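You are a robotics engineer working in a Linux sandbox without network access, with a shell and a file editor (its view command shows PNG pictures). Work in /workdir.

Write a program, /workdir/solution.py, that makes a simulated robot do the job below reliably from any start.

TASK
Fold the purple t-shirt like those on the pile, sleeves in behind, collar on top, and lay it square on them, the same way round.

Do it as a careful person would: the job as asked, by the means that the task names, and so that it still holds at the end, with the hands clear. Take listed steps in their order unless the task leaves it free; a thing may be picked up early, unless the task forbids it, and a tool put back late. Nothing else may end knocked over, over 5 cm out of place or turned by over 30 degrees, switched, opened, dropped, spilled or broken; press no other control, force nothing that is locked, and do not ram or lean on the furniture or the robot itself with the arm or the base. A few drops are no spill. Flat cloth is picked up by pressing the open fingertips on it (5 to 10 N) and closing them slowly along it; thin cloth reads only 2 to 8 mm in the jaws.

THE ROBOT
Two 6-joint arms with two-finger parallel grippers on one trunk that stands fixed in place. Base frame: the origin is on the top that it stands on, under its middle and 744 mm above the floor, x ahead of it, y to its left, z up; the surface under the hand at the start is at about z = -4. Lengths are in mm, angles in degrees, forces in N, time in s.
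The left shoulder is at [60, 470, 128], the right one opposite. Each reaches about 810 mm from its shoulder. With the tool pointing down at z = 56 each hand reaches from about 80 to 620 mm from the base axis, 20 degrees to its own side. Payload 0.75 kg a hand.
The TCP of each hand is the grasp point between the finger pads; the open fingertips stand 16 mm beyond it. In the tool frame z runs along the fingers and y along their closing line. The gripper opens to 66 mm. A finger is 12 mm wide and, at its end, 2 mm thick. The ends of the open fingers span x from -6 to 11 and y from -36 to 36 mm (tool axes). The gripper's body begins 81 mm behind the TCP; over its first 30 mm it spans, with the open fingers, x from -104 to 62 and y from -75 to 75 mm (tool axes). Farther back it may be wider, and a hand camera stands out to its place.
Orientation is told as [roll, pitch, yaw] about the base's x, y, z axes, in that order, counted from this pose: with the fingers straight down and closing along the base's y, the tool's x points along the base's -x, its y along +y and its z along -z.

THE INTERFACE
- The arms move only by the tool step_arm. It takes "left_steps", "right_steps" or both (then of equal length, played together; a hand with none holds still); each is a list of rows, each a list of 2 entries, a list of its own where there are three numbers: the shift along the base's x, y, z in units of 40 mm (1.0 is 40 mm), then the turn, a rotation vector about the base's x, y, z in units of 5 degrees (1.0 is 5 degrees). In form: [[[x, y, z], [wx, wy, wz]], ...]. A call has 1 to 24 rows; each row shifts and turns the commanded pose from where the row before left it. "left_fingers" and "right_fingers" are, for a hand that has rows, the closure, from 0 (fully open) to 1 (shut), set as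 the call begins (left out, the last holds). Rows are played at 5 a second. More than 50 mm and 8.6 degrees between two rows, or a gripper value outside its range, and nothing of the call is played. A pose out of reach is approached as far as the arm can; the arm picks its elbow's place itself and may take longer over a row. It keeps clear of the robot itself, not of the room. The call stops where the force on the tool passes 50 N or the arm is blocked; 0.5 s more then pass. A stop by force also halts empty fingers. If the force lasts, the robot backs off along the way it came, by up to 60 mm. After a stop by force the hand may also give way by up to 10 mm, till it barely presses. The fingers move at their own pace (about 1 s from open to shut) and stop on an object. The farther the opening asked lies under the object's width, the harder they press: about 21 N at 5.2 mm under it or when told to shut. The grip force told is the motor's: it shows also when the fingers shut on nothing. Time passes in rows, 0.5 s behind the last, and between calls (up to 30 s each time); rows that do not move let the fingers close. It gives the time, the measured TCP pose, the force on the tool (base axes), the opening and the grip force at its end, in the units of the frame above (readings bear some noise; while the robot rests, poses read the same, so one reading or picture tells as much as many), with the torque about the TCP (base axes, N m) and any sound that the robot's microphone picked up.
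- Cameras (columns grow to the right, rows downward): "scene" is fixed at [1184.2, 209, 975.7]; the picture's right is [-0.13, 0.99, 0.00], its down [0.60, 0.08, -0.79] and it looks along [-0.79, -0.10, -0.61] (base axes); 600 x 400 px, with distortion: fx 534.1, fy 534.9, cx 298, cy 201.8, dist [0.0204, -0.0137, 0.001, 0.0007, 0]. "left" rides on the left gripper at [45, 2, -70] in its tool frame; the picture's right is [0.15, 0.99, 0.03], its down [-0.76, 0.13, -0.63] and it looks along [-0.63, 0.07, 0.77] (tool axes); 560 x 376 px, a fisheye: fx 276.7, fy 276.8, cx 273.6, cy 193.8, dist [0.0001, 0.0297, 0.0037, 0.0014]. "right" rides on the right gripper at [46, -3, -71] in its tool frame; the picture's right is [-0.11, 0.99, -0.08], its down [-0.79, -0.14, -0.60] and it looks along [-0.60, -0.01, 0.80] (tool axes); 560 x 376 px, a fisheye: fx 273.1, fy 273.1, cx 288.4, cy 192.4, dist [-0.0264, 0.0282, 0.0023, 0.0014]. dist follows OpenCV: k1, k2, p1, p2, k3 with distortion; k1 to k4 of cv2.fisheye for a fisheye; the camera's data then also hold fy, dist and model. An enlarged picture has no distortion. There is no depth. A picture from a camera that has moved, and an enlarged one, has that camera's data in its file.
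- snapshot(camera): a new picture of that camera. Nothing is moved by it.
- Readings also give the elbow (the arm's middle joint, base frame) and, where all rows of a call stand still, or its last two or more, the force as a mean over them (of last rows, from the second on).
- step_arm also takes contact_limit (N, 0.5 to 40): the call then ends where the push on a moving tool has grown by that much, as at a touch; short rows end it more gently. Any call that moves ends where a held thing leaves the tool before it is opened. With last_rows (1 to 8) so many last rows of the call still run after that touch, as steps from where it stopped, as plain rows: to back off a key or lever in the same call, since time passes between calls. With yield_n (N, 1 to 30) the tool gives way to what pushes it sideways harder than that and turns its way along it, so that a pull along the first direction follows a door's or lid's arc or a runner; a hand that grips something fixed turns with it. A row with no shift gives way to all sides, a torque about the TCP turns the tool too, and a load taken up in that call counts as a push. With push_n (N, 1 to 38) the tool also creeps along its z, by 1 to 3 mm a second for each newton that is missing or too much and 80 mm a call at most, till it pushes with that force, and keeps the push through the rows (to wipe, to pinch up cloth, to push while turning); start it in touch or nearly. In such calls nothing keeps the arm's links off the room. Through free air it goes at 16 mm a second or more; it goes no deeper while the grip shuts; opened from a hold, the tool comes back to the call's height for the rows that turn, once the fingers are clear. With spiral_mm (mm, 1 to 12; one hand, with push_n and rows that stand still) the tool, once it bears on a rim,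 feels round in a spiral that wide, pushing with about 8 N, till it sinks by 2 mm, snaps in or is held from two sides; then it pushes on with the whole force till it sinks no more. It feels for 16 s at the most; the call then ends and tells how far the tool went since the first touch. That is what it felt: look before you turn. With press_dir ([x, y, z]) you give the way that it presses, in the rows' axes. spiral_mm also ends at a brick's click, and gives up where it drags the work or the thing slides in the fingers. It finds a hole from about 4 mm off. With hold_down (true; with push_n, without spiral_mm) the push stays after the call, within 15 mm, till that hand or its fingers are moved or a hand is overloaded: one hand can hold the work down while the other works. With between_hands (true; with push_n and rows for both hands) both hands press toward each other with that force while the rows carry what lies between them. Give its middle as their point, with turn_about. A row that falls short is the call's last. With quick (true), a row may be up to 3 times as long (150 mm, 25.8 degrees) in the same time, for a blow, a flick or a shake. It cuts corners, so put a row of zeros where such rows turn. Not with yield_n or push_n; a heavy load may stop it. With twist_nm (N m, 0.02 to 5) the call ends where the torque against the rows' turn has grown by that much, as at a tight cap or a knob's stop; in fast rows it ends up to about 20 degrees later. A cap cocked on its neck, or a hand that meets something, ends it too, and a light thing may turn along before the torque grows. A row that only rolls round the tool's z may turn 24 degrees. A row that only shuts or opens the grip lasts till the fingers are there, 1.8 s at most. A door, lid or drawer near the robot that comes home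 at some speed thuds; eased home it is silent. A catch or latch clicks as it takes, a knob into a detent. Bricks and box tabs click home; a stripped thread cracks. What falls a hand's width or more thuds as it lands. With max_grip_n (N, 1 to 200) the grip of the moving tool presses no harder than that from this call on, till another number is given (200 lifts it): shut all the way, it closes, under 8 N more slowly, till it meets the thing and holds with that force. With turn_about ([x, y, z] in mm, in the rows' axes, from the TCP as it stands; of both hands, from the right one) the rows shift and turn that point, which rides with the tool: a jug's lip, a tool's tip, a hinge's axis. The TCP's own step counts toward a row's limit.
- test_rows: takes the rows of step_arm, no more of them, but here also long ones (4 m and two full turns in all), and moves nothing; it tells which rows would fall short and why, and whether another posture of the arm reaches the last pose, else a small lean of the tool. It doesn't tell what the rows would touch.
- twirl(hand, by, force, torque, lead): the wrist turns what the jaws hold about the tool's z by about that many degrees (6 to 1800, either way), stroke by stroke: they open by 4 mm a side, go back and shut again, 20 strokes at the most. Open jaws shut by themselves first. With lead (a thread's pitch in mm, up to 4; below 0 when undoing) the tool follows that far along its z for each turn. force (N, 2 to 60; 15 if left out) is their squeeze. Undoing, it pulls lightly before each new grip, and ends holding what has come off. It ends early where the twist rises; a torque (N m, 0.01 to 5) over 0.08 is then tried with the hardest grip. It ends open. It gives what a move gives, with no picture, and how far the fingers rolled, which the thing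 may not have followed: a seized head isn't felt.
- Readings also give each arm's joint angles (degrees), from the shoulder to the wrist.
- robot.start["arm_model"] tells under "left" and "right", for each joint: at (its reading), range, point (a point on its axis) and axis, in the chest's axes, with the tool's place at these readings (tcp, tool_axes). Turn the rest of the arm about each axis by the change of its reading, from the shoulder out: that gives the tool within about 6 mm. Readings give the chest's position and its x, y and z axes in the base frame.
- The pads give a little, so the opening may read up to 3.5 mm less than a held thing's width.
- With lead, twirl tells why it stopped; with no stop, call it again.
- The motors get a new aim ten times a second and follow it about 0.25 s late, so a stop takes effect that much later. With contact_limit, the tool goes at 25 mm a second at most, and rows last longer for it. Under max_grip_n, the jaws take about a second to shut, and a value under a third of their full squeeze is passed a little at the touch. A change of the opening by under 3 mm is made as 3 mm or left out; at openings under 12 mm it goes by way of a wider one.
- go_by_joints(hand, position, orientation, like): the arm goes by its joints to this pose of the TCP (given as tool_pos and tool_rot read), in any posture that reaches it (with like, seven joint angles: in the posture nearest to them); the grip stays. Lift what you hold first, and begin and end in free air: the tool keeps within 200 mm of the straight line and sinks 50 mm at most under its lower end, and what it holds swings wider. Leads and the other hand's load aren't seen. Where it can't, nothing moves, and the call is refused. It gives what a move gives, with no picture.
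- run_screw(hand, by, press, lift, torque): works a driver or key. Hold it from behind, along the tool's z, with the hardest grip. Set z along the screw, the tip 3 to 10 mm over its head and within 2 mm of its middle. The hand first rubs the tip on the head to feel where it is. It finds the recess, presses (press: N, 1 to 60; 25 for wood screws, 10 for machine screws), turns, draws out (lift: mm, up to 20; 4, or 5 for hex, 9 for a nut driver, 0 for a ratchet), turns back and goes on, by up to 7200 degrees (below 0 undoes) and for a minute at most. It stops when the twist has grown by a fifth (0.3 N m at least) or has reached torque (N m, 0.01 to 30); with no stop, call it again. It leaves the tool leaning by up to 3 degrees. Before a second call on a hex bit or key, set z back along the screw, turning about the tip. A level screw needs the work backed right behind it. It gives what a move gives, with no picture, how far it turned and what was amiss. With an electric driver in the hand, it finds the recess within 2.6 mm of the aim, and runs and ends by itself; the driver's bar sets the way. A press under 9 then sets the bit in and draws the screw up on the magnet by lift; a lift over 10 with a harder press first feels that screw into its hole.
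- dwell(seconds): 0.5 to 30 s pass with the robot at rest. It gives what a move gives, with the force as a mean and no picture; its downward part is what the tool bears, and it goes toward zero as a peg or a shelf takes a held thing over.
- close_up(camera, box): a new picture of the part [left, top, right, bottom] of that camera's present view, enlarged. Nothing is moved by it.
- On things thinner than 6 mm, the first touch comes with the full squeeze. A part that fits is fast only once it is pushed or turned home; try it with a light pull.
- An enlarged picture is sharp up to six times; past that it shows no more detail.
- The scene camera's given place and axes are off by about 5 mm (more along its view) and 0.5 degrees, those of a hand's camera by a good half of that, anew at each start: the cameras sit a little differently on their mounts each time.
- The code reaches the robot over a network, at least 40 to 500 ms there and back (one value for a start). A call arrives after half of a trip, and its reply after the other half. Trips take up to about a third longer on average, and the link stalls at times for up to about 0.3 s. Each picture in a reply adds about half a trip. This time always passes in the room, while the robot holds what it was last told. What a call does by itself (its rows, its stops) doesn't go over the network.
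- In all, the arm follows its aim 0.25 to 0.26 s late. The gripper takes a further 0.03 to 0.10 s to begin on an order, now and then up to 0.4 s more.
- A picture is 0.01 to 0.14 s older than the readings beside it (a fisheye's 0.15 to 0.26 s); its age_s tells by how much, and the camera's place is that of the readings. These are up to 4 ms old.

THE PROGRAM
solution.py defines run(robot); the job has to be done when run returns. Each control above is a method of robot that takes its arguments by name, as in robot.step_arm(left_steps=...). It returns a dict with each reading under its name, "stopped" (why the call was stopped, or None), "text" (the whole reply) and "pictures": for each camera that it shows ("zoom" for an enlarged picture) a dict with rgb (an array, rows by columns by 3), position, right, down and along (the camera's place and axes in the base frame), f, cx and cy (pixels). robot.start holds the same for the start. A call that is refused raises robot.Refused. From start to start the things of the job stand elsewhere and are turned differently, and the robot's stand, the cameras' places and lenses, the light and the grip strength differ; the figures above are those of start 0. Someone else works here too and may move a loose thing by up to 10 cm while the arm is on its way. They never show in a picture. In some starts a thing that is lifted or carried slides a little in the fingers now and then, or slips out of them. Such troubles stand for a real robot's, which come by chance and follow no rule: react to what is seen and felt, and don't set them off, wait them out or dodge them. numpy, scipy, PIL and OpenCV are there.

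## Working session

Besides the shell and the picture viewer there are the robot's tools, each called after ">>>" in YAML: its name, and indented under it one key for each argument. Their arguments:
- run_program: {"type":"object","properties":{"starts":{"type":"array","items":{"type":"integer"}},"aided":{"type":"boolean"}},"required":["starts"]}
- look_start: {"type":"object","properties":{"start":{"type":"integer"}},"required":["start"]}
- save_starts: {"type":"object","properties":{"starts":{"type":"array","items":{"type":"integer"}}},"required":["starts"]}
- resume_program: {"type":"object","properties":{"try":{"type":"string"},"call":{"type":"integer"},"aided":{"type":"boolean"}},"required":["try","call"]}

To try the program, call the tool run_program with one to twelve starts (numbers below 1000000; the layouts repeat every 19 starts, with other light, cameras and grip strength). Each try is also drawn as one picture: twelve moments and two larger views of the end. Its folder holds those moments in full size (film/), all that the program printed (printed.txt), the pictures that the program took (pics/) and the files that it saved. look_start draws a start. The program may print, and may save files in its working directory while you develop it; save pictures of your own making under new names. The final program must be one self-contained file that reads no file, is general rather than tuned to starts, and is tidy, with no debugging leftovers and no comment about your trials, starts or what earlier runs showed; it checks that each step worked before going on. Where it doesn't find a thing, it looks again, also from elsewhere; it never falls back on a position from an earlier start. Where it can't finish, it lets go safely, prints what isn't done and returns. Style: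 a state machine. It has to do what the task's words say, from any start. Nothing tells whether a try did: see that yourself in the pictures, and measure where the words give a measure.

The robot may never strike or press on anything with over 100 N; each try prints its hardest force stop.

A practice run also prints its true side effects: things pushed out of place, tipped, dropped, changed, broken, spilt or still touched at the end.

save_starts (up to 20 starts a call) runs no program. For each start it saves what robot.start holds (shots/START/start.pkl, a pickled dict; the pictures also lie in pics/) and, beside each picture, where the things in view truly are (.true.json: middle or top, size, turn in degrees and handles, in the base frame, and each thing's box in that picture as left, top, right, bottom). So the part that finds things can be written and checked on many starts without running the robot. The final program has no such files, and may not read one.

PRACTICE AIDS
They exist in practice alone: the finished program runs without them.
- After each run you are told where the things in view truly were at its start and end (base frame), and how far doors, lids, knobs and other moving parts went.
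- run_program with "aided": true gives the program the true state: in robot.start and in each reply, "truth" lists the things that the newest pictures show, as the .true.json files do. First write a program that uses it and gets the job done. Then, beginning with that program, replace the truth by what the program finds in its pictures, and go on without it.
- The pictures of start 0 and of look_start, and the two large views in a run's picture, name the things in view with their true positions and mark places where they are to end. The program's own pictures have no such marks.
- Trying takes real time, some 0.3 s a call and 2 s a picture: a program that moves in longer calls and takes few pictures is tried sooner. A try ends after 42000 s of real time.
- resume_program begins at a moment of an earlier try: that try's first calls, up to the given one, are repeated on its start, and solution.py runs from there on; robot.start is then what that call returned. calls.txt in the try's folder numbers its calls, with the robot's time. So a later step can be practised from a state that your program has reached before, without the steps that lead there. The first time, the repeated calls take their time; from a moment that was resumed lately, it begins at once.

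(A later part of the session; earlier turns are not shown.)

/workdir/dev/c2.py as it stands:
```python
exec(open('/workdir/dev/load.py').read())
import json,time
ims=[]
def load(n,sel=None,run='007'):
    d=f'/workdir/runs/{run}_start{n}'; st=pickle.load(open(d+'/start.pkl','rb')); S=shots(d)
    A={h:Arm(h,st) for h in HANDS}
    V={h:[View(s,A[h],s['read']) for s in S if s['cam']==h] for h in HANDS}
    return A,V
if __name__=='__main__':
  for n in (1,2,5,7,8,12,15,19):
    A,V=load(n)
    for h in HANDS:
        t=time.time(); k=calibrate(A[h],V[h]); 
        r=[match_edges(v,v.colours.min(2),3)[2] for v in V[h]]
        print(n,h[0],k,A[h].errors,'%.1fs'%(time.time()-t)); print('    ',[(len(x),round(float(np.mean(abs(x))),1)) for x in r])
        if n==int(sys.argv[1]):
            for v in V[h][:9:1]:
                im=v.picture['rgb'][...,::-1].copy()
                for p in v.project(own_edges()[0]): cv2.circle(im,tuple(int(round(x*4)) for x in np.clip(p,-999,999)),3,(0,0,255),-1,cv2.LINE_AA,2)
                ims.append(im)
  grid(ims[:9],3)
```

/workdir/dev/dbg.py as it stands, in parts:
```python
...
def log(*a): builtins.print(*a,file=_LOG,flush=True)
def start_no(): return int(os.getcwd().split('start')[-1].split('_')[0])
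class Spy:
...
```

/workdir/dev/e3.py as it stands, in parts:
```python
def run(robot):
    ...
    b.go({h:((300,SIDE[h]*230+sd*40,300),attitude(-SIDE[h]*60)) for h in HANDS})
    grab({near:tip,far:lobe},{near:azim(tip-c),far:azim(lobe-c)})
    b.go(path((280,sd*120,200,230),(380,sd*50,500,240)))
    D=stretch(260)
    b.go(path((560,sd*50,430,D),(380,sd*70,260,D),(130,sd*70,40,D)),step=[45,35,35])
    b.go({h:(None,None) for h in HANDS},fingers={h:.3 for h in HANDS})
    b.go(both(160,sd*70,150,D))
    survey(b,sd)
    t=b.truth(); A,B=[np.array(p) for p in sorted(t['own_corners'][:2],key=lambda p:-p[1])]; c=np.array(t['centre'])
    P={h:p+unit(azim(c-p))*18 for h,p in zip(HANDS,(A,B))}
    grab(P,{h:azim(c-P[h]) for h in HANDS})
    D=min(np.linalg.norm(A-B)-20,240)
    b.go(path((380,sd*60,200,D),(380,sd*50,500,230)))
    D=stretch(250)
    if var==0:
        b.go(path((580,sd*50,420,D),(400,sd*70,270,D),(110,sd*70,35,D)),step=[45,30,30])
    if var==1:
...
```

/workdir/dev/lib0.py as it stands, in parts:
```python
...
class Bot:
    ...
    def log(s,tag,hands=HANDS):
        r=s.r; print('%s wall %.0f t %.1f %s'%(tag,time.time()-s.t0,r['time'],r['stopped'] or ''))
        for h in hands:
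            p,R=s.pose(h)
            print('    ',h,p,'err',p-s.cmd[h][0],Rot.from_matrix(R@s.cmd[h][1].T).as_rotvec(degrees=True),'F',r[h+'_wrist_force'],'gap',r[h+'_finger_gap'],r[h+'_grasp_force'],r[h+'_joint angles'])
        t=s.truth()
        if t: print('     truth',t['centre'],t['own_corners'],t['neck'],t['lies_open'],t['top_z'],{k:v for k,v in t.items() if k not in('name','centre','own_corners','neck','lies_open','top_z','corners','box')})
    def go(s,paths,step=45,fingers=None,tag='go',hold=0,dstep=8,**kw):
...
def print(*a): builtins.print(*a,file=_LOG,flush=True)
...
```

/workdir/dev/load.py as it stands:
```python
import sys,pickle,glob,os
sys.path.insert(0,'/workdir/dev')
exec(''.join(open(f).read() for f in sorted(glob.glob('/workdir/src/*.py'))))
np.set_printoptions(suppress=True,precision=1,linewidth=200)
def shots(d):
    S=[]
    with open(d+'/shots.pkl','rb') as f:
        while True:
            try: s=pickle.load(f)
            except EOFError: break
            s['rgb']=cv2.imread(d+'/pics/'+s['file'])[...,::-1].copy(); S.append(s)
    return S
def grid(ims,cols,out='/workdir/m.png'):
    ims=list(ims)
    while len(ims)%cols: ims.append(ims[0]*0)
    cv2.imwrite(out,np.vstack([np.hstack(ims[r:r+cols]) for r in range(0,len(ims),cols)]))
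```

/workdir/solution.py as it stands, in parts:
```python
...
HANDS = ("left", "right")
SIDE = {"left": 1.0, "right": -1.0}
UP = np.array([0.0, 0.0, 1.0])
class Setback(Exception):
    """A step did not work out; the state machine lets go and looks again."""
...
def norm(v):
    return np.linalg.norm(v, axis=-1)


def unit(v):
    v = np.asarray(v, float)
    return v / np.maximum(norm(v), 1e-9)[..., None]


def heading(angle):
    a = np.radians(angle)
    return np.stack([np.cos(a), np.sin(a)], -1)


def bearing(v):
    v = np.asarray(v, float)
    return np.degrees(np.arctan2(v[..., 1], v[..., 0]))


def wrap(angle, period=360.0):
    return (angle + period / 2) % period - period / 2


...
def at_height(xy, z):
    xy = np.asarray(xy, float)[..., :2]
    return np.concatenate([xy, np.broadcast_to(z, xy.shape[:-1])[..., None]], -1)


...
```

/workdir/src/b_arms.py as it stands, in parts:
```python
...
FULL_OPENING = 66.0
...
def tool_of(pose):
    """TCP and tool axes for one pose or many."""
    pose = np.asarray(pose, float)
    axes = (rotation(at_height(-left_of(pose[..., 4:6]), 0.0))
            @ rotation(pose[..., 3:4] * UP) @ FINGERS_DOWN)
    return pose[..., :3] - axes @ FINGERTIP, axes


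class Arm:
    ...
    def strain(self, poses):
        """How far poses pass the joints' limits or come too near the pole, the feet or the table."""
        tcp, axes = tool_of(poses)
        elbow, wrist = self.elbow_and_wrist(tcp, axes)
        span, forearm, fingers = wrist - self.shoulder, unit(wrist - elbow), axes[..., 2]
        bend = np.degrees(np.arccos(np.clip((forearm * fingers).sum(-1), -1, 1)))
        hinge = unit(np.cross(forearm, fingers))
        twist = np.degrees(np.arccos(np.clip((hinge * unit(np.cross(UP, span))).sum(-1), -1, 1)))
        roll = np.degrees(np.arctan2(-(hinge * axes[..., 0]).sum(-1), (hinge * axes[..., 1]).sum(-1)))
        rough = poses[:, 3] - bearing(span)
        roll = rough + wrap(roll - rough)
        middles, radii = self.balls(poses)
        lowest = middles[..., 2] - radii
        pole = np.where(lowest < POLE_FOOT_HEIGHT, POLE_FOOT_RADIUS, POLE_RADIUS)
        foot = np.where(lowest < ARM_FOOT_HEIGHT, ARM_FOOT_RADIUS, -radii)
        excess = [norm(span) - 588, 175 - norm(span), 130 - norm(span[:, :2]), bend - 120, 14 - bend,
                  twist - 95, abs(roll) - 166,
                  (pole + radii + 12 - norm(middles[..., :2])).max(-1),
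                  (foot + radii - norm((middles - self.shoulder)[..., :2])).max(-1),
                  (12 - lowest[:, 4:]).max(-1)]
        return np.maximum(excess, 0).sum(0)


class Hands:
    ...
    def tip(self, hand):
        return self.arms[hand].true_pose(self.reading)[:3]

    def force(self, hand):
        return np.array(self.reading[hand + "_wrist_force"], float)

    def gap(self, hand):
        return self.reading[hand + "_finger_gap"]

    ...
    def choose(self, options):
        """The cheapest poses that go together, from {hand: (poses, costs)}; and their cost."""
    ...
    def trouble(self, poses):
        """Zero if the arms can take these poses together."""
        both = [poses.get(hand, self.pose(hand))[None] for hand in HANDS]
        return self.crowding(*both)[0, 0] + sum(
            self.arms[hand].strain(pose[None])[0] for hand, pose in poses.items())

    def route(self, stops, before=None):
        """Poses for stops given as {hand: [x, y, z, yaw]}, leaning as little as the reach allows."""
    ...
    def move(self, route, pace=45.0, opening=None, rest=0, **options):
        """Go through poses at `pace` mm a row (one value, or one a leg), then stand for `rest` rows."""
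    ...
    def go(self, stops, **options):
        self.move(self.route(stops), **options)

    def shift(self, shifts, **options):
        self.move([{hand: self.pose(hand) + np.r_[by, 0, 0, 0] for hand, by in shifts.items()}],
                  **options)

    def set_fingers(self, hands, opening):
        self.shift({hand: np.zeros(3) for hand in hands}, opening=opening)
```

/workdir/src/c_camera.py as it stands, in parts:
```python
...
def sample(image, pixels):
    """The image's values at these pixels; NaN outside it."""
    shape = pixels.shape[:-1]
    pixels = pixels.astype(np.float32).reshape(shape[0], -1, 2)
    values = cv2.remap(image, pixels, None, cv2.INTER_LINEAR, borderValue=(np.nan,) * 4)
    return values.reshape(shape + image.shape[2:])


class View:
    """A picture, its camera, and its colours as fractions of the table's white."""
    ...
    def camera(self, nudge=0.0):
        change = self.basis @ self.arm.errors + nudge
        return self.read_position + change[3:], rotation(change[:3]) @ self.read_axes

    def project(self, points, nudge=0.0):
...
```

```bash
cd /workdir; sed -i 's/175 - norm(span), 130 - norm(span\[:, :2\])/175 - norm(span), 35 - norm(span[:, :2])/' src/b_arms.py
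cat > src/d_map.py <<'EOF'
# ---------------------------------------------------- the table from above

CELL = 2.0
GRID = np.stack(np.mgrid[-160:680:CELL, -600:600:CELL], -1)
TABLE_Z, PILE_HEIGHT = -4.0, 41.0


def cells(points):
    return ((np.asarray(points, float) - GRID[0, 0]) / CELL)[..., ::-1]


def value_at(image, points):
    return ndimage.map_coordinates(image, np.moveaxis(cells(points)[..., ::-1], -1, 0),
                                   order=1, mode="nearest")


def disc(radius):
    return cv2.getStructuringElement(cv2.MORPH_ELLIPSE, (2 * int(radius / CELL) + 1,) * 2)


def morph(mask, operation, radius):
    return cv2.morphologyEx(mask.astype(np.uint8), operation, disc(radius)) > 0


def largest(mask):
    labels, count = ndimage.label(mask)
    return labels == 1 + np.bincount(labels.ravel())[1:].argmax() if count else mask


def area(mask):
    return mask.sum() * CELL ** 2


def depth_inside(mask):
    """Distance from the mask's rim: positive inside, negative outside."""
    inside, outside = (cv2.distanceTransform(m.astype(np.uint8), cv2.DIST_L2, 5) for m in (mask, ~mask))
    return np.where(mask, inside - 0.5, 0.5 - outside) * CELL


def outline(mask):
    """The mask's rim as evenly spaced points, anticlockwise."""
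    contours, _ = cv2.findContours(mask.astype(np.uint8), cv2.RETR_EXTERNAL, cv2.CHAIN_APPROX_NONE)
    rim = max(contours, key=len)[:, 0, ::-1] * CELL + GRID[0, 0]
    return resample(ndimage.gaussian_filter1d(rim, 1.5, axis=0, mode="wrap"), 4.0)


def resample(polygon, spacing):
    closed = np.vstack([polygon, polygon[:1]])
    way = np.r_[0, np.cumsum(norm(np.diff(closed, axis=0)))]
    return np.stack([np.interp(np.arange(0, way[-1], spacing), way, c) for c in closed.T], -1)


def is_purple(colours):
    red, green, blue = np.moveaxis(colours, -1, 0)
    return ((red + blue) / 2 - green > 0.02 + 0.13 * green) & (np.minimum(red, blue) > 1.06 * green)


def is_coloured(colours):
    return colours.max(-1) > 1.3 * colours.min(-1) + 0.04


class Overhead:
    """Pictures laid together on a level plane, each spot from the steepest free view of it."""

    def __init__(self, views, height):
        points = at_height(GRID, height)
        best = np.full(GRID.shape[:2], -np.inf)
        self.colours = np.zeros(points.shape, np.float32)
        for view in views:
            colours = np.nan_to_num(sample(view.colours, view.project(points)))
            dark = (colours.max(-1) < 0.5) & ~is_coloured(colours) & ~is_purple(colours)
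            hidden = morph(morph(dark, cv2.MORPH_OPEN, 8), cv2.MORPH_DILATE, 10)
            merit = unit(view.camera()[0] - points)[..., 2] - hidden
            self.colours[merit > best] = colours[merit > best]
            best = np.maximum(best, merit)
        self.seen = best > 0

    def shirt(self):
        purple = morph(is_purple(self.colours), cv2.MORPH_OPEN, 4)
        return ndimage.binary_fill_holes(largest(morph(purple, cv2.MORPH_CLOSE, 4)))


EOF
cat > src/e_cloth.py <<'EOF'
# ---------------------------------------------------------- handling cloth

PINCH_OPENING, PINCH_FORCE = 43.0, 9.0
HOVER = 110.0


class Worker(Hands):
    """Looking, pinching, stretching and letting go."""

    def __init__(self, robot):
        super().__init__(robot)
        self.touch = {hand: TABLE_Z for hand in HANDS}

    def view(self, hand):
        picture = self.robot.snapshot(camera=hand)["pictures"][hand]
        return View(picture, self.arms[hand], self.reading)

    def outward(self, hand, x, y, z, turn, lean):
        """A pose given for the left hand, mirrored for the right; turn counts from the arm's line."""
        place = np.array([x, SIDE[hand] * y])
        way = unit(place - self.arms[hand].shoulder[:2])
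        return np.r_[place, z, bearing(way) + SIDE[hand] * turn, lean * way]

    def go_outward(self, *pose, **options):
        self.move([{hand: self.outward(hand, *pose) for hand in HANDS}], pace=90, **options)

    def stand_by(self, **options):
        self.go_outward(280, 240, 300, -40, 0, **options)

    def calibrate(self):
        views = {hand: [] for hand in HANDS}
        for pose in ((300, 240, 300, -26, 0), (200, 190, 170, -32, 0), (250, 140, 150, -70, 10),
                     (330, 230, 300, -108, 0), (300, 190, 480, -155, 38), (185, 265, 590, -156, 58)):
            self.go_outward(*pose, opening=FULL_OPENING)
            for hand in HANDS:
                views[hand].append(self.view(hand))
        for hand in HANDS:
            calibrate(self.arms[hand], views[hand])
        return [view for hand in HANDS for view in views[hand][-2:]]

    def survey(self, hand, spot):
        """Pictures from one hand straight above the spot and from the other one high at its side."""
        poses = {name: self.outward(name, 185, 275, 590, -156, 58) for name in HANDS}
        span = spot - self.arms[hand].shoulder[:2]
        x, y = self.arms[hand].shoulder[:2] + unit(span) * np.clip(norm(span) + 20, 260, 430)
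        poses[hand] = self.outward(hand, x, SIDE[hand] * y, 510, -160, 54)
        self.move([{name: self.outward(name, 280, 240, 300, -80, 0) for name in HANDS}, poses],
                  pace=90, opening=FULL_OPENING, rest=1)
        return [self.view(name) for name in HANDS]

    def pinch_options(self, hand, spot, closing, turn=0.0, slack=0.02):
        """Poses that pinch at a spot along about this bearing and leave the wrist room for `turn`."""
        outward = bearing(spot - self.arms[hand].shoulder[:2])
        yaw = outward - turn / 2 + wrap(closing - 90 - outward + turn / 2, 180)
        flip, off, lean = np.array(list(itertools.product(
            (-180, 0, 180), range(-80, 81, 10), range(-56, 57, 4))), float).T
        yaws = yaw + flip + off
        poses = np.column_stack([np.tile(np.r_[spot, TABLE_Z], (len(yaws), 1)), yaws,
                                 heading(yaws) * lean[:, None]])
        costs = abs(lean) + slack * off ** 2 + 0.1 * abs(flip)
        costs += 3 * np.maximum(abs(yaws + turn - outward) - 140, 0)
        return poses, costs + 30 * self.arms[hand].strain(poses + np.r_[0, 0, 60, 0, 0, 0])

    def press(self, hands, force):
        for _ in range(7):
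            lacking = {hand: np.clip((force - self.force(hand)[2]) / 2, -4, 4) for hand in hands}
            if max(lacking.values()) < 1 and min(lacking.values()) > -3:
                return
            self.shift({hand: -UP * (lack + 0.5) for hand, lack in lacking.items()})

    def pinch(self, poses, opening=PINCH_OPENING, height=0.0):
        def at(rise):
            return {hand: np.r_[pose[:2], self.touch[hand] + height + rise, pose[3:]]
                    for hand, pose in poses.items()}

        self.move(self.route([at(HOVER)]), pace=80, opening=opening)
        self.move([at(22), at(0)], pace=[45, 8])
        self.press(poses, PINCH_FORCE)
        self.set_fingers(poses, 0.0)
        self.check_hold(poses)

    def check_hold(self, hands):
        for hand in hands:
            if self.gap(hand) < 1.0:
                raise Setback(f"the {hand} hand holds no cloth")

    def tension(self):
        way = unit(self.tip("left") - self.tip("right"))
        return (self.force("right") - self.force("left")) @ way / 2

    def let_go(self, hands, opening=PINCH_OPENING):
        self.set_fingers(hands, opening)
        back = {hand: self.pose(hand)[:4] + np.r_[-45 * tool_of(self.pose(hand))[1][:, 2], 0] for hand in hands}
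        self.go([back, {hand: place + [0, 0, 70, 0] for hand, place in back.items()}], pace=[20, 45])


EOF
cat > dev/x0.py <<'EOF'
def tomap(p): return np.stack([(600-np.asarray(p)[...,1])/2,(680-np.asarray(p)[...,0])/2],-1)-1
class Lab:
    def __init__(s,robot):
        s.r=Spy(robot); s.W=Worker(s.r); s.k=0
        pickle.dump({k:v for k,v in robot.start.items()},open('start.pkl','wb'))
    def begin(s):
        s.views=s.W.calibrate(); s.save('start')
        pickle.dump({h:s.W.arms[h].errors for h in HANDS},open('errors.pkl','wb'))
        s.c=GRID[s.mask].mean(0); s.near,s.far=('right','left') if s.c[1]<0 else ('left','right'); s.sd=SIDE[s.near]
    def save(s,tag,z=2):
        s.O=Overhead(s.views,z); s.mask=s.O.shirt(); t=s.r.shirt()
        im=(s.O.colours[::-1,::-1,::-1]*235).clip(0,255).astype(np.uint8).copy()
        if t:
            for i,p in enumerate(t['own_corners']+[t['neck']]): cv2.circle(im,tuple(tomap(p).astype(int).tolist()),3,[(0,0,255),(0,160,255),(255,0,0),(255,200,0),(0,200,0)][i],-1)
            cv2.putText(im,'%s %.2f top %d'%(tag,t['lies_open'],t['top_z']),(110,95),0,.5,(0,0,255),1)
        log('LOOK',tag,area(s.mask),t)
        cv2.imwrite('map%02d.png'%s.k,im[60:390,60:540]); s.k+=1
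    def look(s,tag,spot=None,hand=None,z=2):
        s.r.tag=tag; s.views=s.W.survey(hand or s.near,np.array([250,s.sd*100.]) if spot is None else spot); s.r.tag=''; s.save(tag,z); s.W.stand_by()
    def keys(s):
        t=s.r.shirt(); return [np.array(p[:2]) for p in t['own_corners']+[t['neck']]]
    def grab(s,P,closing=None,turn=None,opening=PINCH_OPENING,slack=.02):
        W=s.W
        if len(P)==2:
            line=bearing(P['left']-P['right']); s.turn=wrap(90-line) if turn is None else turn
        else: s.turn=turn or 0
        closing=closing or {h:line+90 for h in P}
        poses,cost=W.choose({h:W.pinch_options(h,P[h],closing[h],s.turn,slack) for h in P}); log('grab',poses,cost,s.turn)
        W.pinch(poses,opening); s.yaw={h:poses[h][3]+s.turn for h in P}
    def both(s,x,y,z,D): return {h:np.r_[x,y+SIDE[h]*D/2,z,s.yaw[h]] for h in HANDS}
    def lift(s,x,y,z,D):
        W=s.W; up={h:W.pose(h)[:4]+[0,0,90,0] for h in HANDS}
        a,b=up['left'],up['right']; m=(a+b)[:3]/2; D0=norm((a-b)[:2]); L=[up]
        for f in (.33,.66,1):
            c=m+(np.r_[x,y,z]-m)*[min(1,1.5*f),min(1,1.5*f),f]; w=np.r_[heading(90-s.turn*(1-f)),0]*(D0+(D-D0)*f)/2
            L.append({h:np.r_[c+SIDE[h]*w,s.yaw[h]-s.turn*(1-f)] for h in HANDS})
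        W.go(L,pace=[25,45,45,45]); W.check_hold(HANDS)
    def stretch(s,x,y,z,D,most=480):
        W=s.W
        while D<most:
            D+=18; W.go([s.both(x,y,z,D)])
            if W.tension()>5: break
        log('stretched',D,norm(W.tip('left')-W.tip('right'))); W.check_hold(HANDS)
        return D-10
    def spread(s):
        rim=outline(s.mask); d=norm(rim[:,None]-rim); i,j=np.unravel_index(d.argmax(),d.shape)
        A,B=sorted((rim[i],rim[j]),key=lambda p:-p[1]); c=GRID[s.mask].mean(0)
        P={h:p+unit(c-p)*20 for h,p in zip(HANDS,(A,B))}
        s.W.stand_by(); s.grab(P,{h:bearing(c-P[h])+90 for h in P})
        s.lift(380,s.sd*50,500,235); D=s.stretch(380,s.sd*50,500,235)
        s.W.go([s.both(560,s.sd*50,420,D),s.both(380,s.sd*70,245,D),s.both(130,s.sd*70,10,D)],pace=[45,35,35])
        s.W.let_go(HANDS); s.look('spread')
EOF
cat > dev/e5.py <<'EOF'
STARTS=[0,4,6,18,9,19,20,23,25,37,13,7]
def run(robot):
    L=Lab(robot); W=L.W; L.begin(); L.spread(); sd=L.sd
    idx=STARTS.index(start_no()); var=idx%3; 
    # side hold: hem corner + sleeve end / shoulder of the side whose hem corner shows best
    K=L.keys(); dep=depth_inside(L.mask); c=GRID[L.mask].mean(0)
    log('depths',value_at(dep,np.array(K)))
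    hem,other,slv=K[0],K[1],K[3]
    top=slv+unit(K[4]-slv)*(15 if var==0 else 75)
    top=top+unit(c-top)*10; hem=hem+unit(c-hem)*20
    def sidelay(P,D=None,tag='',x1=100):
        L.grab(P); y=sd*70
        if D is None: L.lift(360,y,470,280); D=L.stretch(360,y,470,280)
        else: L.lift(360,y,470,D-20); D=L.stretch(360,y,470,D-20)
        W.go([L.both(540,y,400,D),L.both(380,y,200,D),L.both(x1+50,y,40,D),L.both(x1,y,-2,D)],pace=[45,35,35,20])
        W.let_go(HANDS); L.look(tag)
    sidelay({'left':top,'right':hem} if idx%2 else {'left':hem,'right':top},tag='side1',x1=130)
    for rep in range(2):
        K=L.keys(); c=GRID[L.mask].mean(0)
        i=0 if K[0][0]>K[1][0] else 1
        hem,other,slv=K[i],K[1-i],K[3-i]
        top=slv+unit(K[4]-slv)*[15,75,100][var]
        rim=outline(L.mask); top=rim[norm(rim-top).argmin()]
        top=top+unit(c-top)*16; hem=hem+unit(c-hem)*20
        P=dict(zip(HANDS,sorted((top,hem),key=lambda p:-p[1])))
        sidelay(P,D=min(norm(top-hem),360),tag='side%d'%(rep+2),x1=130)
EOF
cat src/*.py dev/dbg.py dev/x0.py dev/e5.py > solution.py; python - <<'EOF'
exec(open('/workdir/dev/c2.py').read().split("if __name__")[0])
st=pickle.load(open('/workdir/runs/007_start2/start.pkl','rb'))
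class R: start=st
W=Worker(R)
for h in HANDS:
    for spot in ([250,100*SIDE[h]],[100,230*SIDE[h]],[300,320*SIDE[h]]):
        spot=np.array(spot,float); span=spot-W.arms[h].shoulder[:2]; x,y=W.arms[h].shoulder[:2]+unit(span)*np.clip(norm(span)+20,260,430)
        P={n:W.outward(n,185,275,590,-156,58) for n in HANDS}; P[h]=W.outward(h,x,SIDE[h]*y,510,-160,54); print(P[h],W.trouble(P))
print(W.choose({'left':W.pinch_options('left',np.array([200,-90.]),0),'right':W.pinch_options('right',np.array([280,-290.]),20)}))
EOF
grep -h truth runs/006_start0/log.txt | tail -1; grep -h truth runs/006_start6/log.txt | tail -1
```

```text
[ 256.3   87.6  510.  -222.8   24.7  -48. ] 0.0
[ 103.3  210.3  510.  -240.5    8.9  -53.3] 0.0
[ 317.   309.4  510.  -192.    45.8  -28.6] 0.0
[256.4 -87.5 510.  222.8  24.7  48. ] 0.0
[ 103.3 -210.3  510.   240.5    8.9   53.3] 0.0
[ 317.  -309.4  510.   192.    45.8   28.6] 0.0
({'left': array([ 200. ,  -90. ,   -4. , -100. ,   -0.7,   -3.9]), 'right': array([ 280., -290.,   -4.,  100.,   -0.,    0.])}, np.float64(8.0))
     truth [293.0, -80.0, 2.0] [[112.0, 52.0, 23.0], [75.0, -186.0, 12.0], [331.0, -183.0, -3.0], [411.0, 132.0, 5.0]] [492.0, -101.0, -3.0] 0.77 31.0 {}
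     truth [300.0, 85.0, 4.0] [[108.0, -62.0, 16.0], [78.0, 185.0, 11.0], [412.0, 263.0, -2.0], [406.0, -49.0, 26.0]] [501.0, 96.0, -1.0] 0.8 34.0 {}
```

>>> run_program:
  starts: [0,4,6,18,9,19,20,23,25,37,13,7]
  aided: true

```text
start 0: the program ran to its end; ended at 149 s after 77 calls; force stops 0; side effects: none; picture: runs/008_start0/film.png
truly, at the start (base frame, mm): purple t-shirt middle [264.0, -166.0, 21.0], its own corners (two of the hem, then the upper outer ends) [[248.0, -156.0, -3.0], [271.0, -219.0, -3.0], [286.0, -258.0, 1.0], [213.0, -81.0, -4.0]], the middle of its top edge [243.0, -279.0, -3.0], 24% lying open; folded t-shirt middle [264.0, 314.0, 27.0], turned 81.0 degrees; folded t-shirt middle [255.0, 316.0, 6.0], turned 78.0 degrees
truly, at the end (base frame, mm): purple t-shirt middle [284.0, -97.0, 0.0], its own corners (two of the hem, then the upper outer ends) [[120.0, 103.0, 5.0], [366.0, 132.0, -3.0], [517.0, -170.0, -36.0], [196.0, -240.0, 6.0]], the middle of its top edge [310.0, -291.0, -3.0], 89% lying open; folded t-shirt middle [264.0, 314.0, 27.0], turned 81.0 degrees; folded t-shirt middle [255.0, 316.0, 6.0], turned 78.0 degrees

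start 4: the program crashed; ended at 58 s after 44 calls; force stops 0; side effects: kid tee is still touched; picture: runs/008_start4/film.png
truly, at the start (base frame, mm): purple t-shirt middle [282.0, -137.0, 21.0], its own corners (two of the hem, then the upper outer ends) [[267.0, -125.0, -4.0], [283.0, -190.0, -4.0], [293.0, -231.0, 0.0], [239.0, -47.0, -4.0]], the middle of its top edge [249.0, -247.0, -4.0], 24% lying open; folded t-shirt middle [183.0, 228.0, 26.0], turned 95.0 degrees; folded t-shirt middle [171.0, 220.0, 5.0], turned 93.0 degrees
truly, at the end (base frame, mm): purple t-shirt middle [378.0, 36.0, 289.0], its own corners (two of the hem, then the upper outer ends) [[389.0, -61.0, 239.0], [328.0, 24.0, 85.0], [397.0, -29.0, 101.0], [378.0, 33.0, 400.0]], the middle of its top edge [403.0, 101.0, 277.0], 14% lying open
Traceback (most recent call last):
  File "solution.py", line 684, in run
    sidelay({'left':top,'right':hem} if idx%2 else {'left':hem,'right':top},tag='side1',x1=130)
    ~~~~~~~^^^^^^^^^^^^^^^^^^^^^^^^^^^^^^^^^^^^^^^^^^^^^^^^^^^^^^^^^^^^^^^^^^^^^^^^^^^^^^^^^^^^
  File "solution.py", line 680, in sidelay
    if D is None: L.lift(360,y,470,280); D=L.stretch(360,y,470,280)
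                                           ~~~~~~~~~^^^^^^^^^^^^^^^
  File "solution.py", line 656, in stretch
    D+=18; W.go([s.both(x,y,z,D)])
           ~~~~^^^^^^^^^^^^^^^^^^^
  File "solution.py", line 309, in go
    self.move(self.route(stops), **options)
    ~~~~~~~~~^^^^^^^^^^^^^^^^^^^^^^^^^^^^^^
  File "solution.py", line 291, in move
    raise Setback(self.reading["stopped"] or "an arm fell short of its pose")
<run_path>.Setback: stopped in row 1 (right hand): the held thing left the tool; the commanded pose is now the measured one

start 6: the program ran to its end; ended at 142 s after 83 calls; force stops 0; side effects: none; picture: runs/008_start6/film.png
truly, at the start (base frame, mm): purple t-shirt middle [210.0, 207.0, 23.0], its own corners (two of the hem, then the upper outer ends) [[228.0, 201.0, -2.0], [192.0, 257.0, -2.0], [169.0, 292.0, 2.0], [279.0, 136.0, -2.0]], the middle of its top edge [206.0, 322.0, -2.0], 24% lying open; folded t-shirt middle [288.0, -322.0, 28.0], turned -68.0 degrees; folded t-shirt middle [296.0, -309.0, 7.0], turned -71.0 degrees
truly, at the end (base frame, mm): purple t-shirt middle [234.0, 24.0, 5.0], its own corners (two of the hem, then the upper outer ends) [[130.0, 247.0, 4.0], [377.0, 230.0, -1.0], [344.0, -111.0, 1.0], [247.0, -53.0, 18.0]], the middle of its top edge [205.0, -104.0, 1.0], 64% lying open; folded t-shirt middle [288.0, -322.0, 28.0], turned -68.0 degrees; folded t-shirt middle [296.0, -309.0, 7.0], turned -71.0 degrees

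start 18: the program crashed; ended at 61 s after 40 calls; force stops 0; side effects: kid tee is still touched; picture: runs/008_start18/film.png
truly, at the start (base frame, mm): purple t-shirt middle [223.0, -172.0, 21.0], its own corners (two of the hem, then the upper outer ends) [[205.0, -166.0, -3.0], [242.0, -222.0, -3.0], [266.0, -257.0, 1.0], [153.0, -103.0, -4.0]], the middle of its top edge [230.0, -287.0, -3.0], 24% lying open; folded t-shirt middle [200.0, 238.0, 27.0], turned 64.0 degrees; folded t-shirt middle [191.0, 234.0, 5.0], turned 61.0 degrees
truly, at the end (base frame, mm): purple t-shirt middle [454.0, -209.0, 209.0], its own corners (two of the hem, then the upper outer ends) [[503.0, -225.0, 414.0], [486.0, -250.0, 169.0], [433.0, -199.0, -4.0], [540.0, -226.0, 184.0]], the middle of its top edge [363.0, -165.0, 82.0], 14% lying open
Traceback (most recent call last):
  File "solution.py", line 684, in run
    sidelay({'left':top,'right':hem} if idx%2 else {'left':hem,'right':top},tag='side1',x1=130)
    ~~~~~~~^^^^^^^^^^^^^^^^^^^^^^^^^^^^^^^^^^^^^^^^^^^^^^^^^^^^^^^^^^^^^^^^^^^^^^^^^^^^^^^^^^^^
  File "solution.py", line 682, in sidelay
    W.go([L.both(540,y,400,D),L.both(380,y,200,D),L.both(x1+50,y,40,D),L.both(x1,y,-2,D)],pace=[45,35,35,20])
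    ~~~~^^^^^^^^^^^^^^^^^^^^^^^^^^^^^^^^^^^^^^^^^^^^^^^^^^^^^^^^^^^^^^^^^^^^^^^^^^^^^^^^^^^^^^^^^^^^^^^^^^^^^
  File "solution.py", line 309, in go
    self.move(self.route(stops), **options)
    ~~~~~~~~~^^^^^^^^^^^^^^^^^^^^^^^^^^^^^^
  File "solution.py", line 291, in move
    raise Setback(self.reading["stopped"] or "an arm fell short of its pose")
<run_path>.Setback: stopped in row 4 (left hand): the held thing left the tool; the commanded pose is now the measured one

start 9: the program ran to its end; ended at 134 s after 84 calls; force stops 0; side effects: none; picture: runs/008_start9/film.png
truly, at the start (base frame, mm): purple t-shirt middle [216.0, -266.0, 16.0], its own corners (two of the hem, then the upper outer ends) [[198.0, -259.0, -9.0], [231.0, -317.0, -8.0], [252.0, -354.0, -4.0], [151.0, -191.0, -9.0]], the middle of its top edge [214.0, -381.0, -8.0], 24% lying open; folded t-shirt middle [168.0, 229.0, 21.0], turned 113.0 degrees; folded t-shirt middle [160.0, 217.0, 0.0], turned 110.0 degrees
truly, at the end (base frame, mm): purple t-shirt middle [257.0, -89.0, -4.0], its own corners (two of the hem, then the upper outer ends) [[139.0, 95.0, -3.0], [263.0, 92.0, -8.0], [497.0, -124.0, -13.0], [202.0, -231.0, 3.0]], the middle of its top edge [289.0, -266.0, -8.0], 74% lying open; folded t-shirt middle [167.0, 229.0, 21.0], turned 112.0 degrees; folded t-shirt middle [159.0, 217.0, 0.0], turned 109.0 degrees

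start 19: the program ran to its end; ended at 155 s after 78 calls; force stops 0; side effects: none; picture: runs/008_start19/film.png
truly, at the start (base frame, mm): purple t-shirt middle [264.0, -166.0, 21.0], its own corners (two of the hem, then the upper outer ends) [[248.0, -156.0, -3.0], [271.0, -219.0, -3.0], [286.0, -259.0, 1.0], [213.0, -81.0, -4.0]], the middle of its top edge [243.0, -279.0, -3.0], 24% lying open; folded t-shirt middle [265.0, 314.0, 27.0], turned 81.0 degrees; folded t-shirt middle [255.0, 316.0, 6.0], turned 78.0 degrees
truly, at the end (base frame, mm): purple t-shirt middle [269.0, -33.0, 1.0], its own corners (two of the hem, then the upper outer ends) [[137.0, -255.0, 4.0], [387.0, -241.0, -3.0], [467.0, 43.0, -3.0], [221.0, 75.0, 1.0]], the middle of its top edge [243.0, 158.0, -3.0], 79% lying open; folded t-shirt middle [265.0, 314.0, 27.0], turned 81.0 degrees; folded t-shirt middle [255.0, 316.0, 6.0], turned 78.0 degrees

start 20: the program crashed; ended at 24 s after 22 calls; force stops 0; side effects: kid tee is still touched; picture: runs/008_start20/film.png
truly, at the start (base frame, mm): purple t-shirt middle [240.0, 282.0, 19.0], its own corners (two of the hem, then the upper outer ends) [[258.0, 274.0, -6.0], [227.0, 334.0, -6.0], [208.0, 371.0, -2.0], [301.0, 204.0, -6.0]], the middle of its top edge [247.0, 397.0, -6.0], 24% lying open; folded t-shirt middle [141.0, -242.0, 24.0], turned -113.0 degrees; folded t-shirt middle [150.0, -242.0, 3.0], turned -116.0 degrees
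truly, at the end (base frame, mm): purple t-shirt middle [240.0, 282.0, 17.0], its own corners (two of the hem, then the upper outer ends) [[258.0, 274.0, -6.0], [228.0, 334.0, -6.0], [208.0, 371.0, -2.0], [302.0, 205.0, -6.0]], the middle of its top edge [248.0, 396.0, -6.0], 24% lying open
Traceback (most recent call last):
  File "solution.py", line 670, in run
    L=Lab(robot); W=L.W; L.begin(); L.spread(); sd=L.sd
                                    ~~~~~~~~^^
  File "solution.py", line 664, in spread
    s.W.stand_by(); s.grab(P,{h:bearing(c-P[h])+90 for h in P})
                    ~~~~~~^^^^^^^^^^^^^^^^^^^^^^^^^^^^^^^^^^^^^
  File "solution.py", line 644, in grab
    W.pinch(poses,opening); s.yaw={h:poses[h][3]+s.turn for h in P}
    ~~~~~~~^^^^^^^^^^^^^^^
  File "solution.py", line 569, in pinch
    self.press(poses, PINCH_FORCE)
    ~~~~~~~~~~^^^^^^^^^^^^^^^^^^^^
  File "solution.py", line 560, in press
    self.shift({hand: -UP * (lack + 0.5) for hand, lack in lacking.items()})
    ~~~~~~~~~~^^^^^^^^^^^^^^^^^^^^^^^^^^^^^^^^^^^^^^^^^^^^^^^^^^^^^^^^^^^^^^
  File "solution.py", line 312, in shift
    self.move([{hand: self.pose(hand) + np.r_[by, 0, 0, 0] for hand, by in shifts.items()}],
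    ~~~~~~~~~^^^^^^^^^^^^^^^^^^^^^^^^^^^^^^^^^^^^^^^^^^^^^^^^^^^^^^^^^^^^^^^^^^^^^^^^^^^^^^^
  File "solution.py", line 291, in move
    raise Setback(self.reading["stopped"] or "an arm fell short of its pose")
<run_path>.Setback: an arm fell short of its pose

start 23: the program crashed; ended at 17 s after 24 calls; force stops 0; side effects: kid tee is still touched; picture: runs/008_start23/film.png
truly, at the start (base frame, mm): purple t-shirt middle [282.0, -137.0, 21.0], its own corners (two of the hem, then the upper outer ends) [[267.0, -125.0, -4.0], [283.0, -190.0, -4.0], [293.0, -231.0, 0.0], [239.0, -47.0, -4.0]], the middle of its top edge [249.0, -247.0, -4.0], 24% lying open; folded t-shirt middle [183.0, 228.0, 26.0], turned 95.0 degrees; folded t-shirt middle [171.0, 220.0, 5.0], turned 93.0 degrees
truly, at the end (base frame, mm): purple t-shirt middle [283.0, -136.0, 20.0], its own corners (two of the hem, then the upper outer ends) [[267.0, -125.0, -4.0], [283.0, -190.0, -4.0], [294.0, -230.0, 1.0], [245.0, -39.0, -4.0]], the middle of its top edge [249.0, -249.0, -4.0], 23% lying open; folded t-shirt middle [171.0, 220.0, 5.0], turned 93.0 degrees; folded t-shirt middle [183.0, 228.0, 26.0], turned 95.0 degrees
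Traceback (most recent call last):
  File "solution.py", line 670, in run
    L=Lab(robot); W=L.W; L.begin(); L.spread(); sd=L.sd
                                    ~~~~~~~~^^
  File "solution.py", line 664, in spread
    s.W.stand_by(); s.grab(P,{h:bearing(c-P[h])+90 for h in P})
                    ~~~~~~^^^^^^^^^^^^^^^^^^^^^^^^^^^^^^^^^^^^^
  File "solution.py", line 644, in grab
    W.pinch(poses,opening); s.yaw={h:poses[h][3]+s.turn for h in P}
    ~~~~~~~^^^^^^^^^^^^^^^
  File "solution.py", line 571, in pinch
    self.check_hold(poses)
    ~~~~~~~~~~~~~~~^^^^^^^
  File "solution.py", line 576, in check_hold
    raise Setback(f"the {hand} hand holds no cloth")
<run_path>.Setback: the right hand holds no cloth

start 25: the program ran to its end; ended at 144 s after 81 calls; force stops 0; side effects: none; picture: runs/008_start25/film.png
truly, at the start (base frame, mm): purple t-shirt middle [210.0, 207.0, 23.0], its own corners (two of the hem, then the upper outer ends) [[228.0, 201.0, -2.0], [192.0, 257.0, -2.0], [169.0, 292.0, 2.0], [279.0, 136.0, -2.0]], the middle of its top edge [206.0, 322.0, -2.0], 24% lying open; folded t-shirt middle [288.0, -322.0, 28.0], turned -68.0 degrees; folded t-shirt middle [296.0, -309.0, 7.0], turned -71.0 degrees
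truly, at the end (base frame, mm): purple t-shirt middle [249.0, 54.0, 3.0], its own corners (two of the hem, then the upper outer ends) [[147.0, 274.0, 9.0], [354.0, 278.0, 1.0], [474.0, -33.0, 4.0], [219.0, -66.0, 21.0]], the middle of its top edge [244.0, -141.0, -1.0], 77% lying open; folded t-shirt middle [288.0, -322.0, 28.0], turned -68.0 degrees; folded t-shirt middle [296.0, -309.0, 7.0], turned -71.0 degrees

start 37: the program ran to its end; ended at 146 s after 74 calls; force stops 0; side effects: none; picture: runs/008_start37/film.png
truly, at the start (base frame, mm): purple t-shirt middle [223.0, -172.0, 21.0], its own corners (two of the hem, then the upper outer ends) [[205.0, -166.0, -3.0], [242.0, -222.0, -3.0], [266.0, -257.0, 1.0], [153.0, -103.0, -4.0]], the middle of its top edge [230.0, -287.0, -3.0], 24% lying open; folded t-shirt middle [200.0, 238.0, 27.0], turned 64.0 degrees; folded t-shirt middle [191.0, 234.0, 5.0], turned 61.0 degrees
truly, at the end (base frame, mm): purple t-shirt middle [274.0, -61.0, 3.0], its own corners (two of the hem, then the upper outer ends) [[145.0, -230.0, -1.0], [332.0, -262.0, -3.0], [497.0, -64.0, -4.0], [192.0, 114.0, 11.0]], the middle of its top edge [311.0, 91.0, -3.0], 71% lying open; folded t-shirt middle [199.0, 240.0, 27.0], turned 59.0 degrees; folded t-shirt middle [191.0, 234.0, 5.0], turned 61.0 degrees

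start 13: the program ran to its end; ended at 136 s after 81 calls; force stops 0; side effects: none; picture: runs/008_start13/film.png
truly, at the start (base frame, mm): purple t-shirt middle [260.0, -225.0, 25.0], its own corners (two of the hem, then the upper outer ends) [[242.0, -225.0, 1.0], [292.0, -268.0, 1.0], [325.0, -295.0, 5.0], [174.0, -177.0, 1.0]], the middle of its top edge [299.0, -334.0, 1.0], 24% lying open; folded t-shirt middle [210.0, 253.0, 31.0], turned 87.0 degrees; folded t-shirt middle [200.0, 255.0, 10.0], turned 84.0 degrees
truly, at the end (base frame, mm): purple t-shirt middle [273.0, -106.0, 4.0], its own corners (two of the hem, then the upper outer ends) [[135.0, 116.0, 8.0], [388.0, 103.0, 6.0], [497.0, -220.0, -1.0], [240.0, -225.0, 5.0]], the middle of its top edge [257.0, -296.0, 2.0], 83% lying open; folded t-shirt middle [210.0, 253.0, 31.0], turned 87.0 degrees; folded t-shirt middle [200.0, 255.0, 10.0], turned 84.0 degrees

start 7: the program ran to its end; ended at 139 s after 78 calls; force stops 0; side effects: none; picture: runs/008_start7/film.png
truly, at the start (base frame, mm): purple t-shirt middle [225.0, 194.0, 24.0], its own corners (two of the hem, then the upper outer ends) [[244.0, 190.0, 0.0], [202.0, 243.0, 0.0], [176.0, 275.0, 4.0], [300.0, 130.0, 0.0]], the middle of its top edge [210.0, 308.0, 0.0], 24% lying open; folded t-shirt middle [309.0, -325.0, 30.0], turned -56.0 degrees; folded t-shirt middle [315.0, -320.0, 9.0], turned -59.0 degrees
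truly, at the end (base frame, mm): purple t-shirt middle [268.0, 89.0, 6.0], its own corners (two of the hem, then the upper outer ends) [[138.0, -123.0, 11.0], [379.0, -135.0, 0.0], [498.0, 181.0, 5.0], [217.0, 216.0, 13.0]], the middle of its top edge [261.0, 280.0, 2.0], 81% lying open; folded t-shirt middle [309.0, -325.0, 30.0], turned -56.0 degrees; folded t-shirt middle [315.0, -320.0, 9.0], turned -59.0 degrees
```

```bash
cd /workdir; cat > dev/maps.py <<'EOF'
import sys,glob,cv2,numpy as np
run=sys.argv[1]; cols=int(sys.argv[2]); sc=float(sys.argv[3]); first=int(sys.argv[4]); starts=sys.argv[5:] or sorted((d.split('start')[-1] for d in glob.glob(f'/workdir/runs/{run}_start*')),key=int)
rows=[]
for s in starts:
    fs=sorted(glob.glob(f'/workdir/runs/{run}_start{s}/map*.png'))[first:][:cols]
    ims=[cv2.imread(f)[15:300,40:440] for f in fs]
    ims=[cv2.resize(i,None,fx=sc,fy=sc,interpolation=cv2.INTER_AREA if sc<1 else cv2.INTER_CUBIC) for i in ims+[np.zeros((285,400,3),np.uint8)]*(cols-len(ims))]
    cv2.putText(ims[0],s,(4,ims[0].shape[0]-6),0,.7,(0,200,255),2); rows.append(np.hstack(ims))
per=max(1,int(1700//rows[0].shape[1]))
while len(rows)%per: rows.append(rows[0]*0)
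cv2.imwrite('/workdir/m.png',np.vstack([np.hstack(rows[i:i+per]) for i in range(0,len(rows),per)]))
EOF
python dev/maps.py 008 4 1 1 0 6 9 19 25 37
```

```text
(no output)
```

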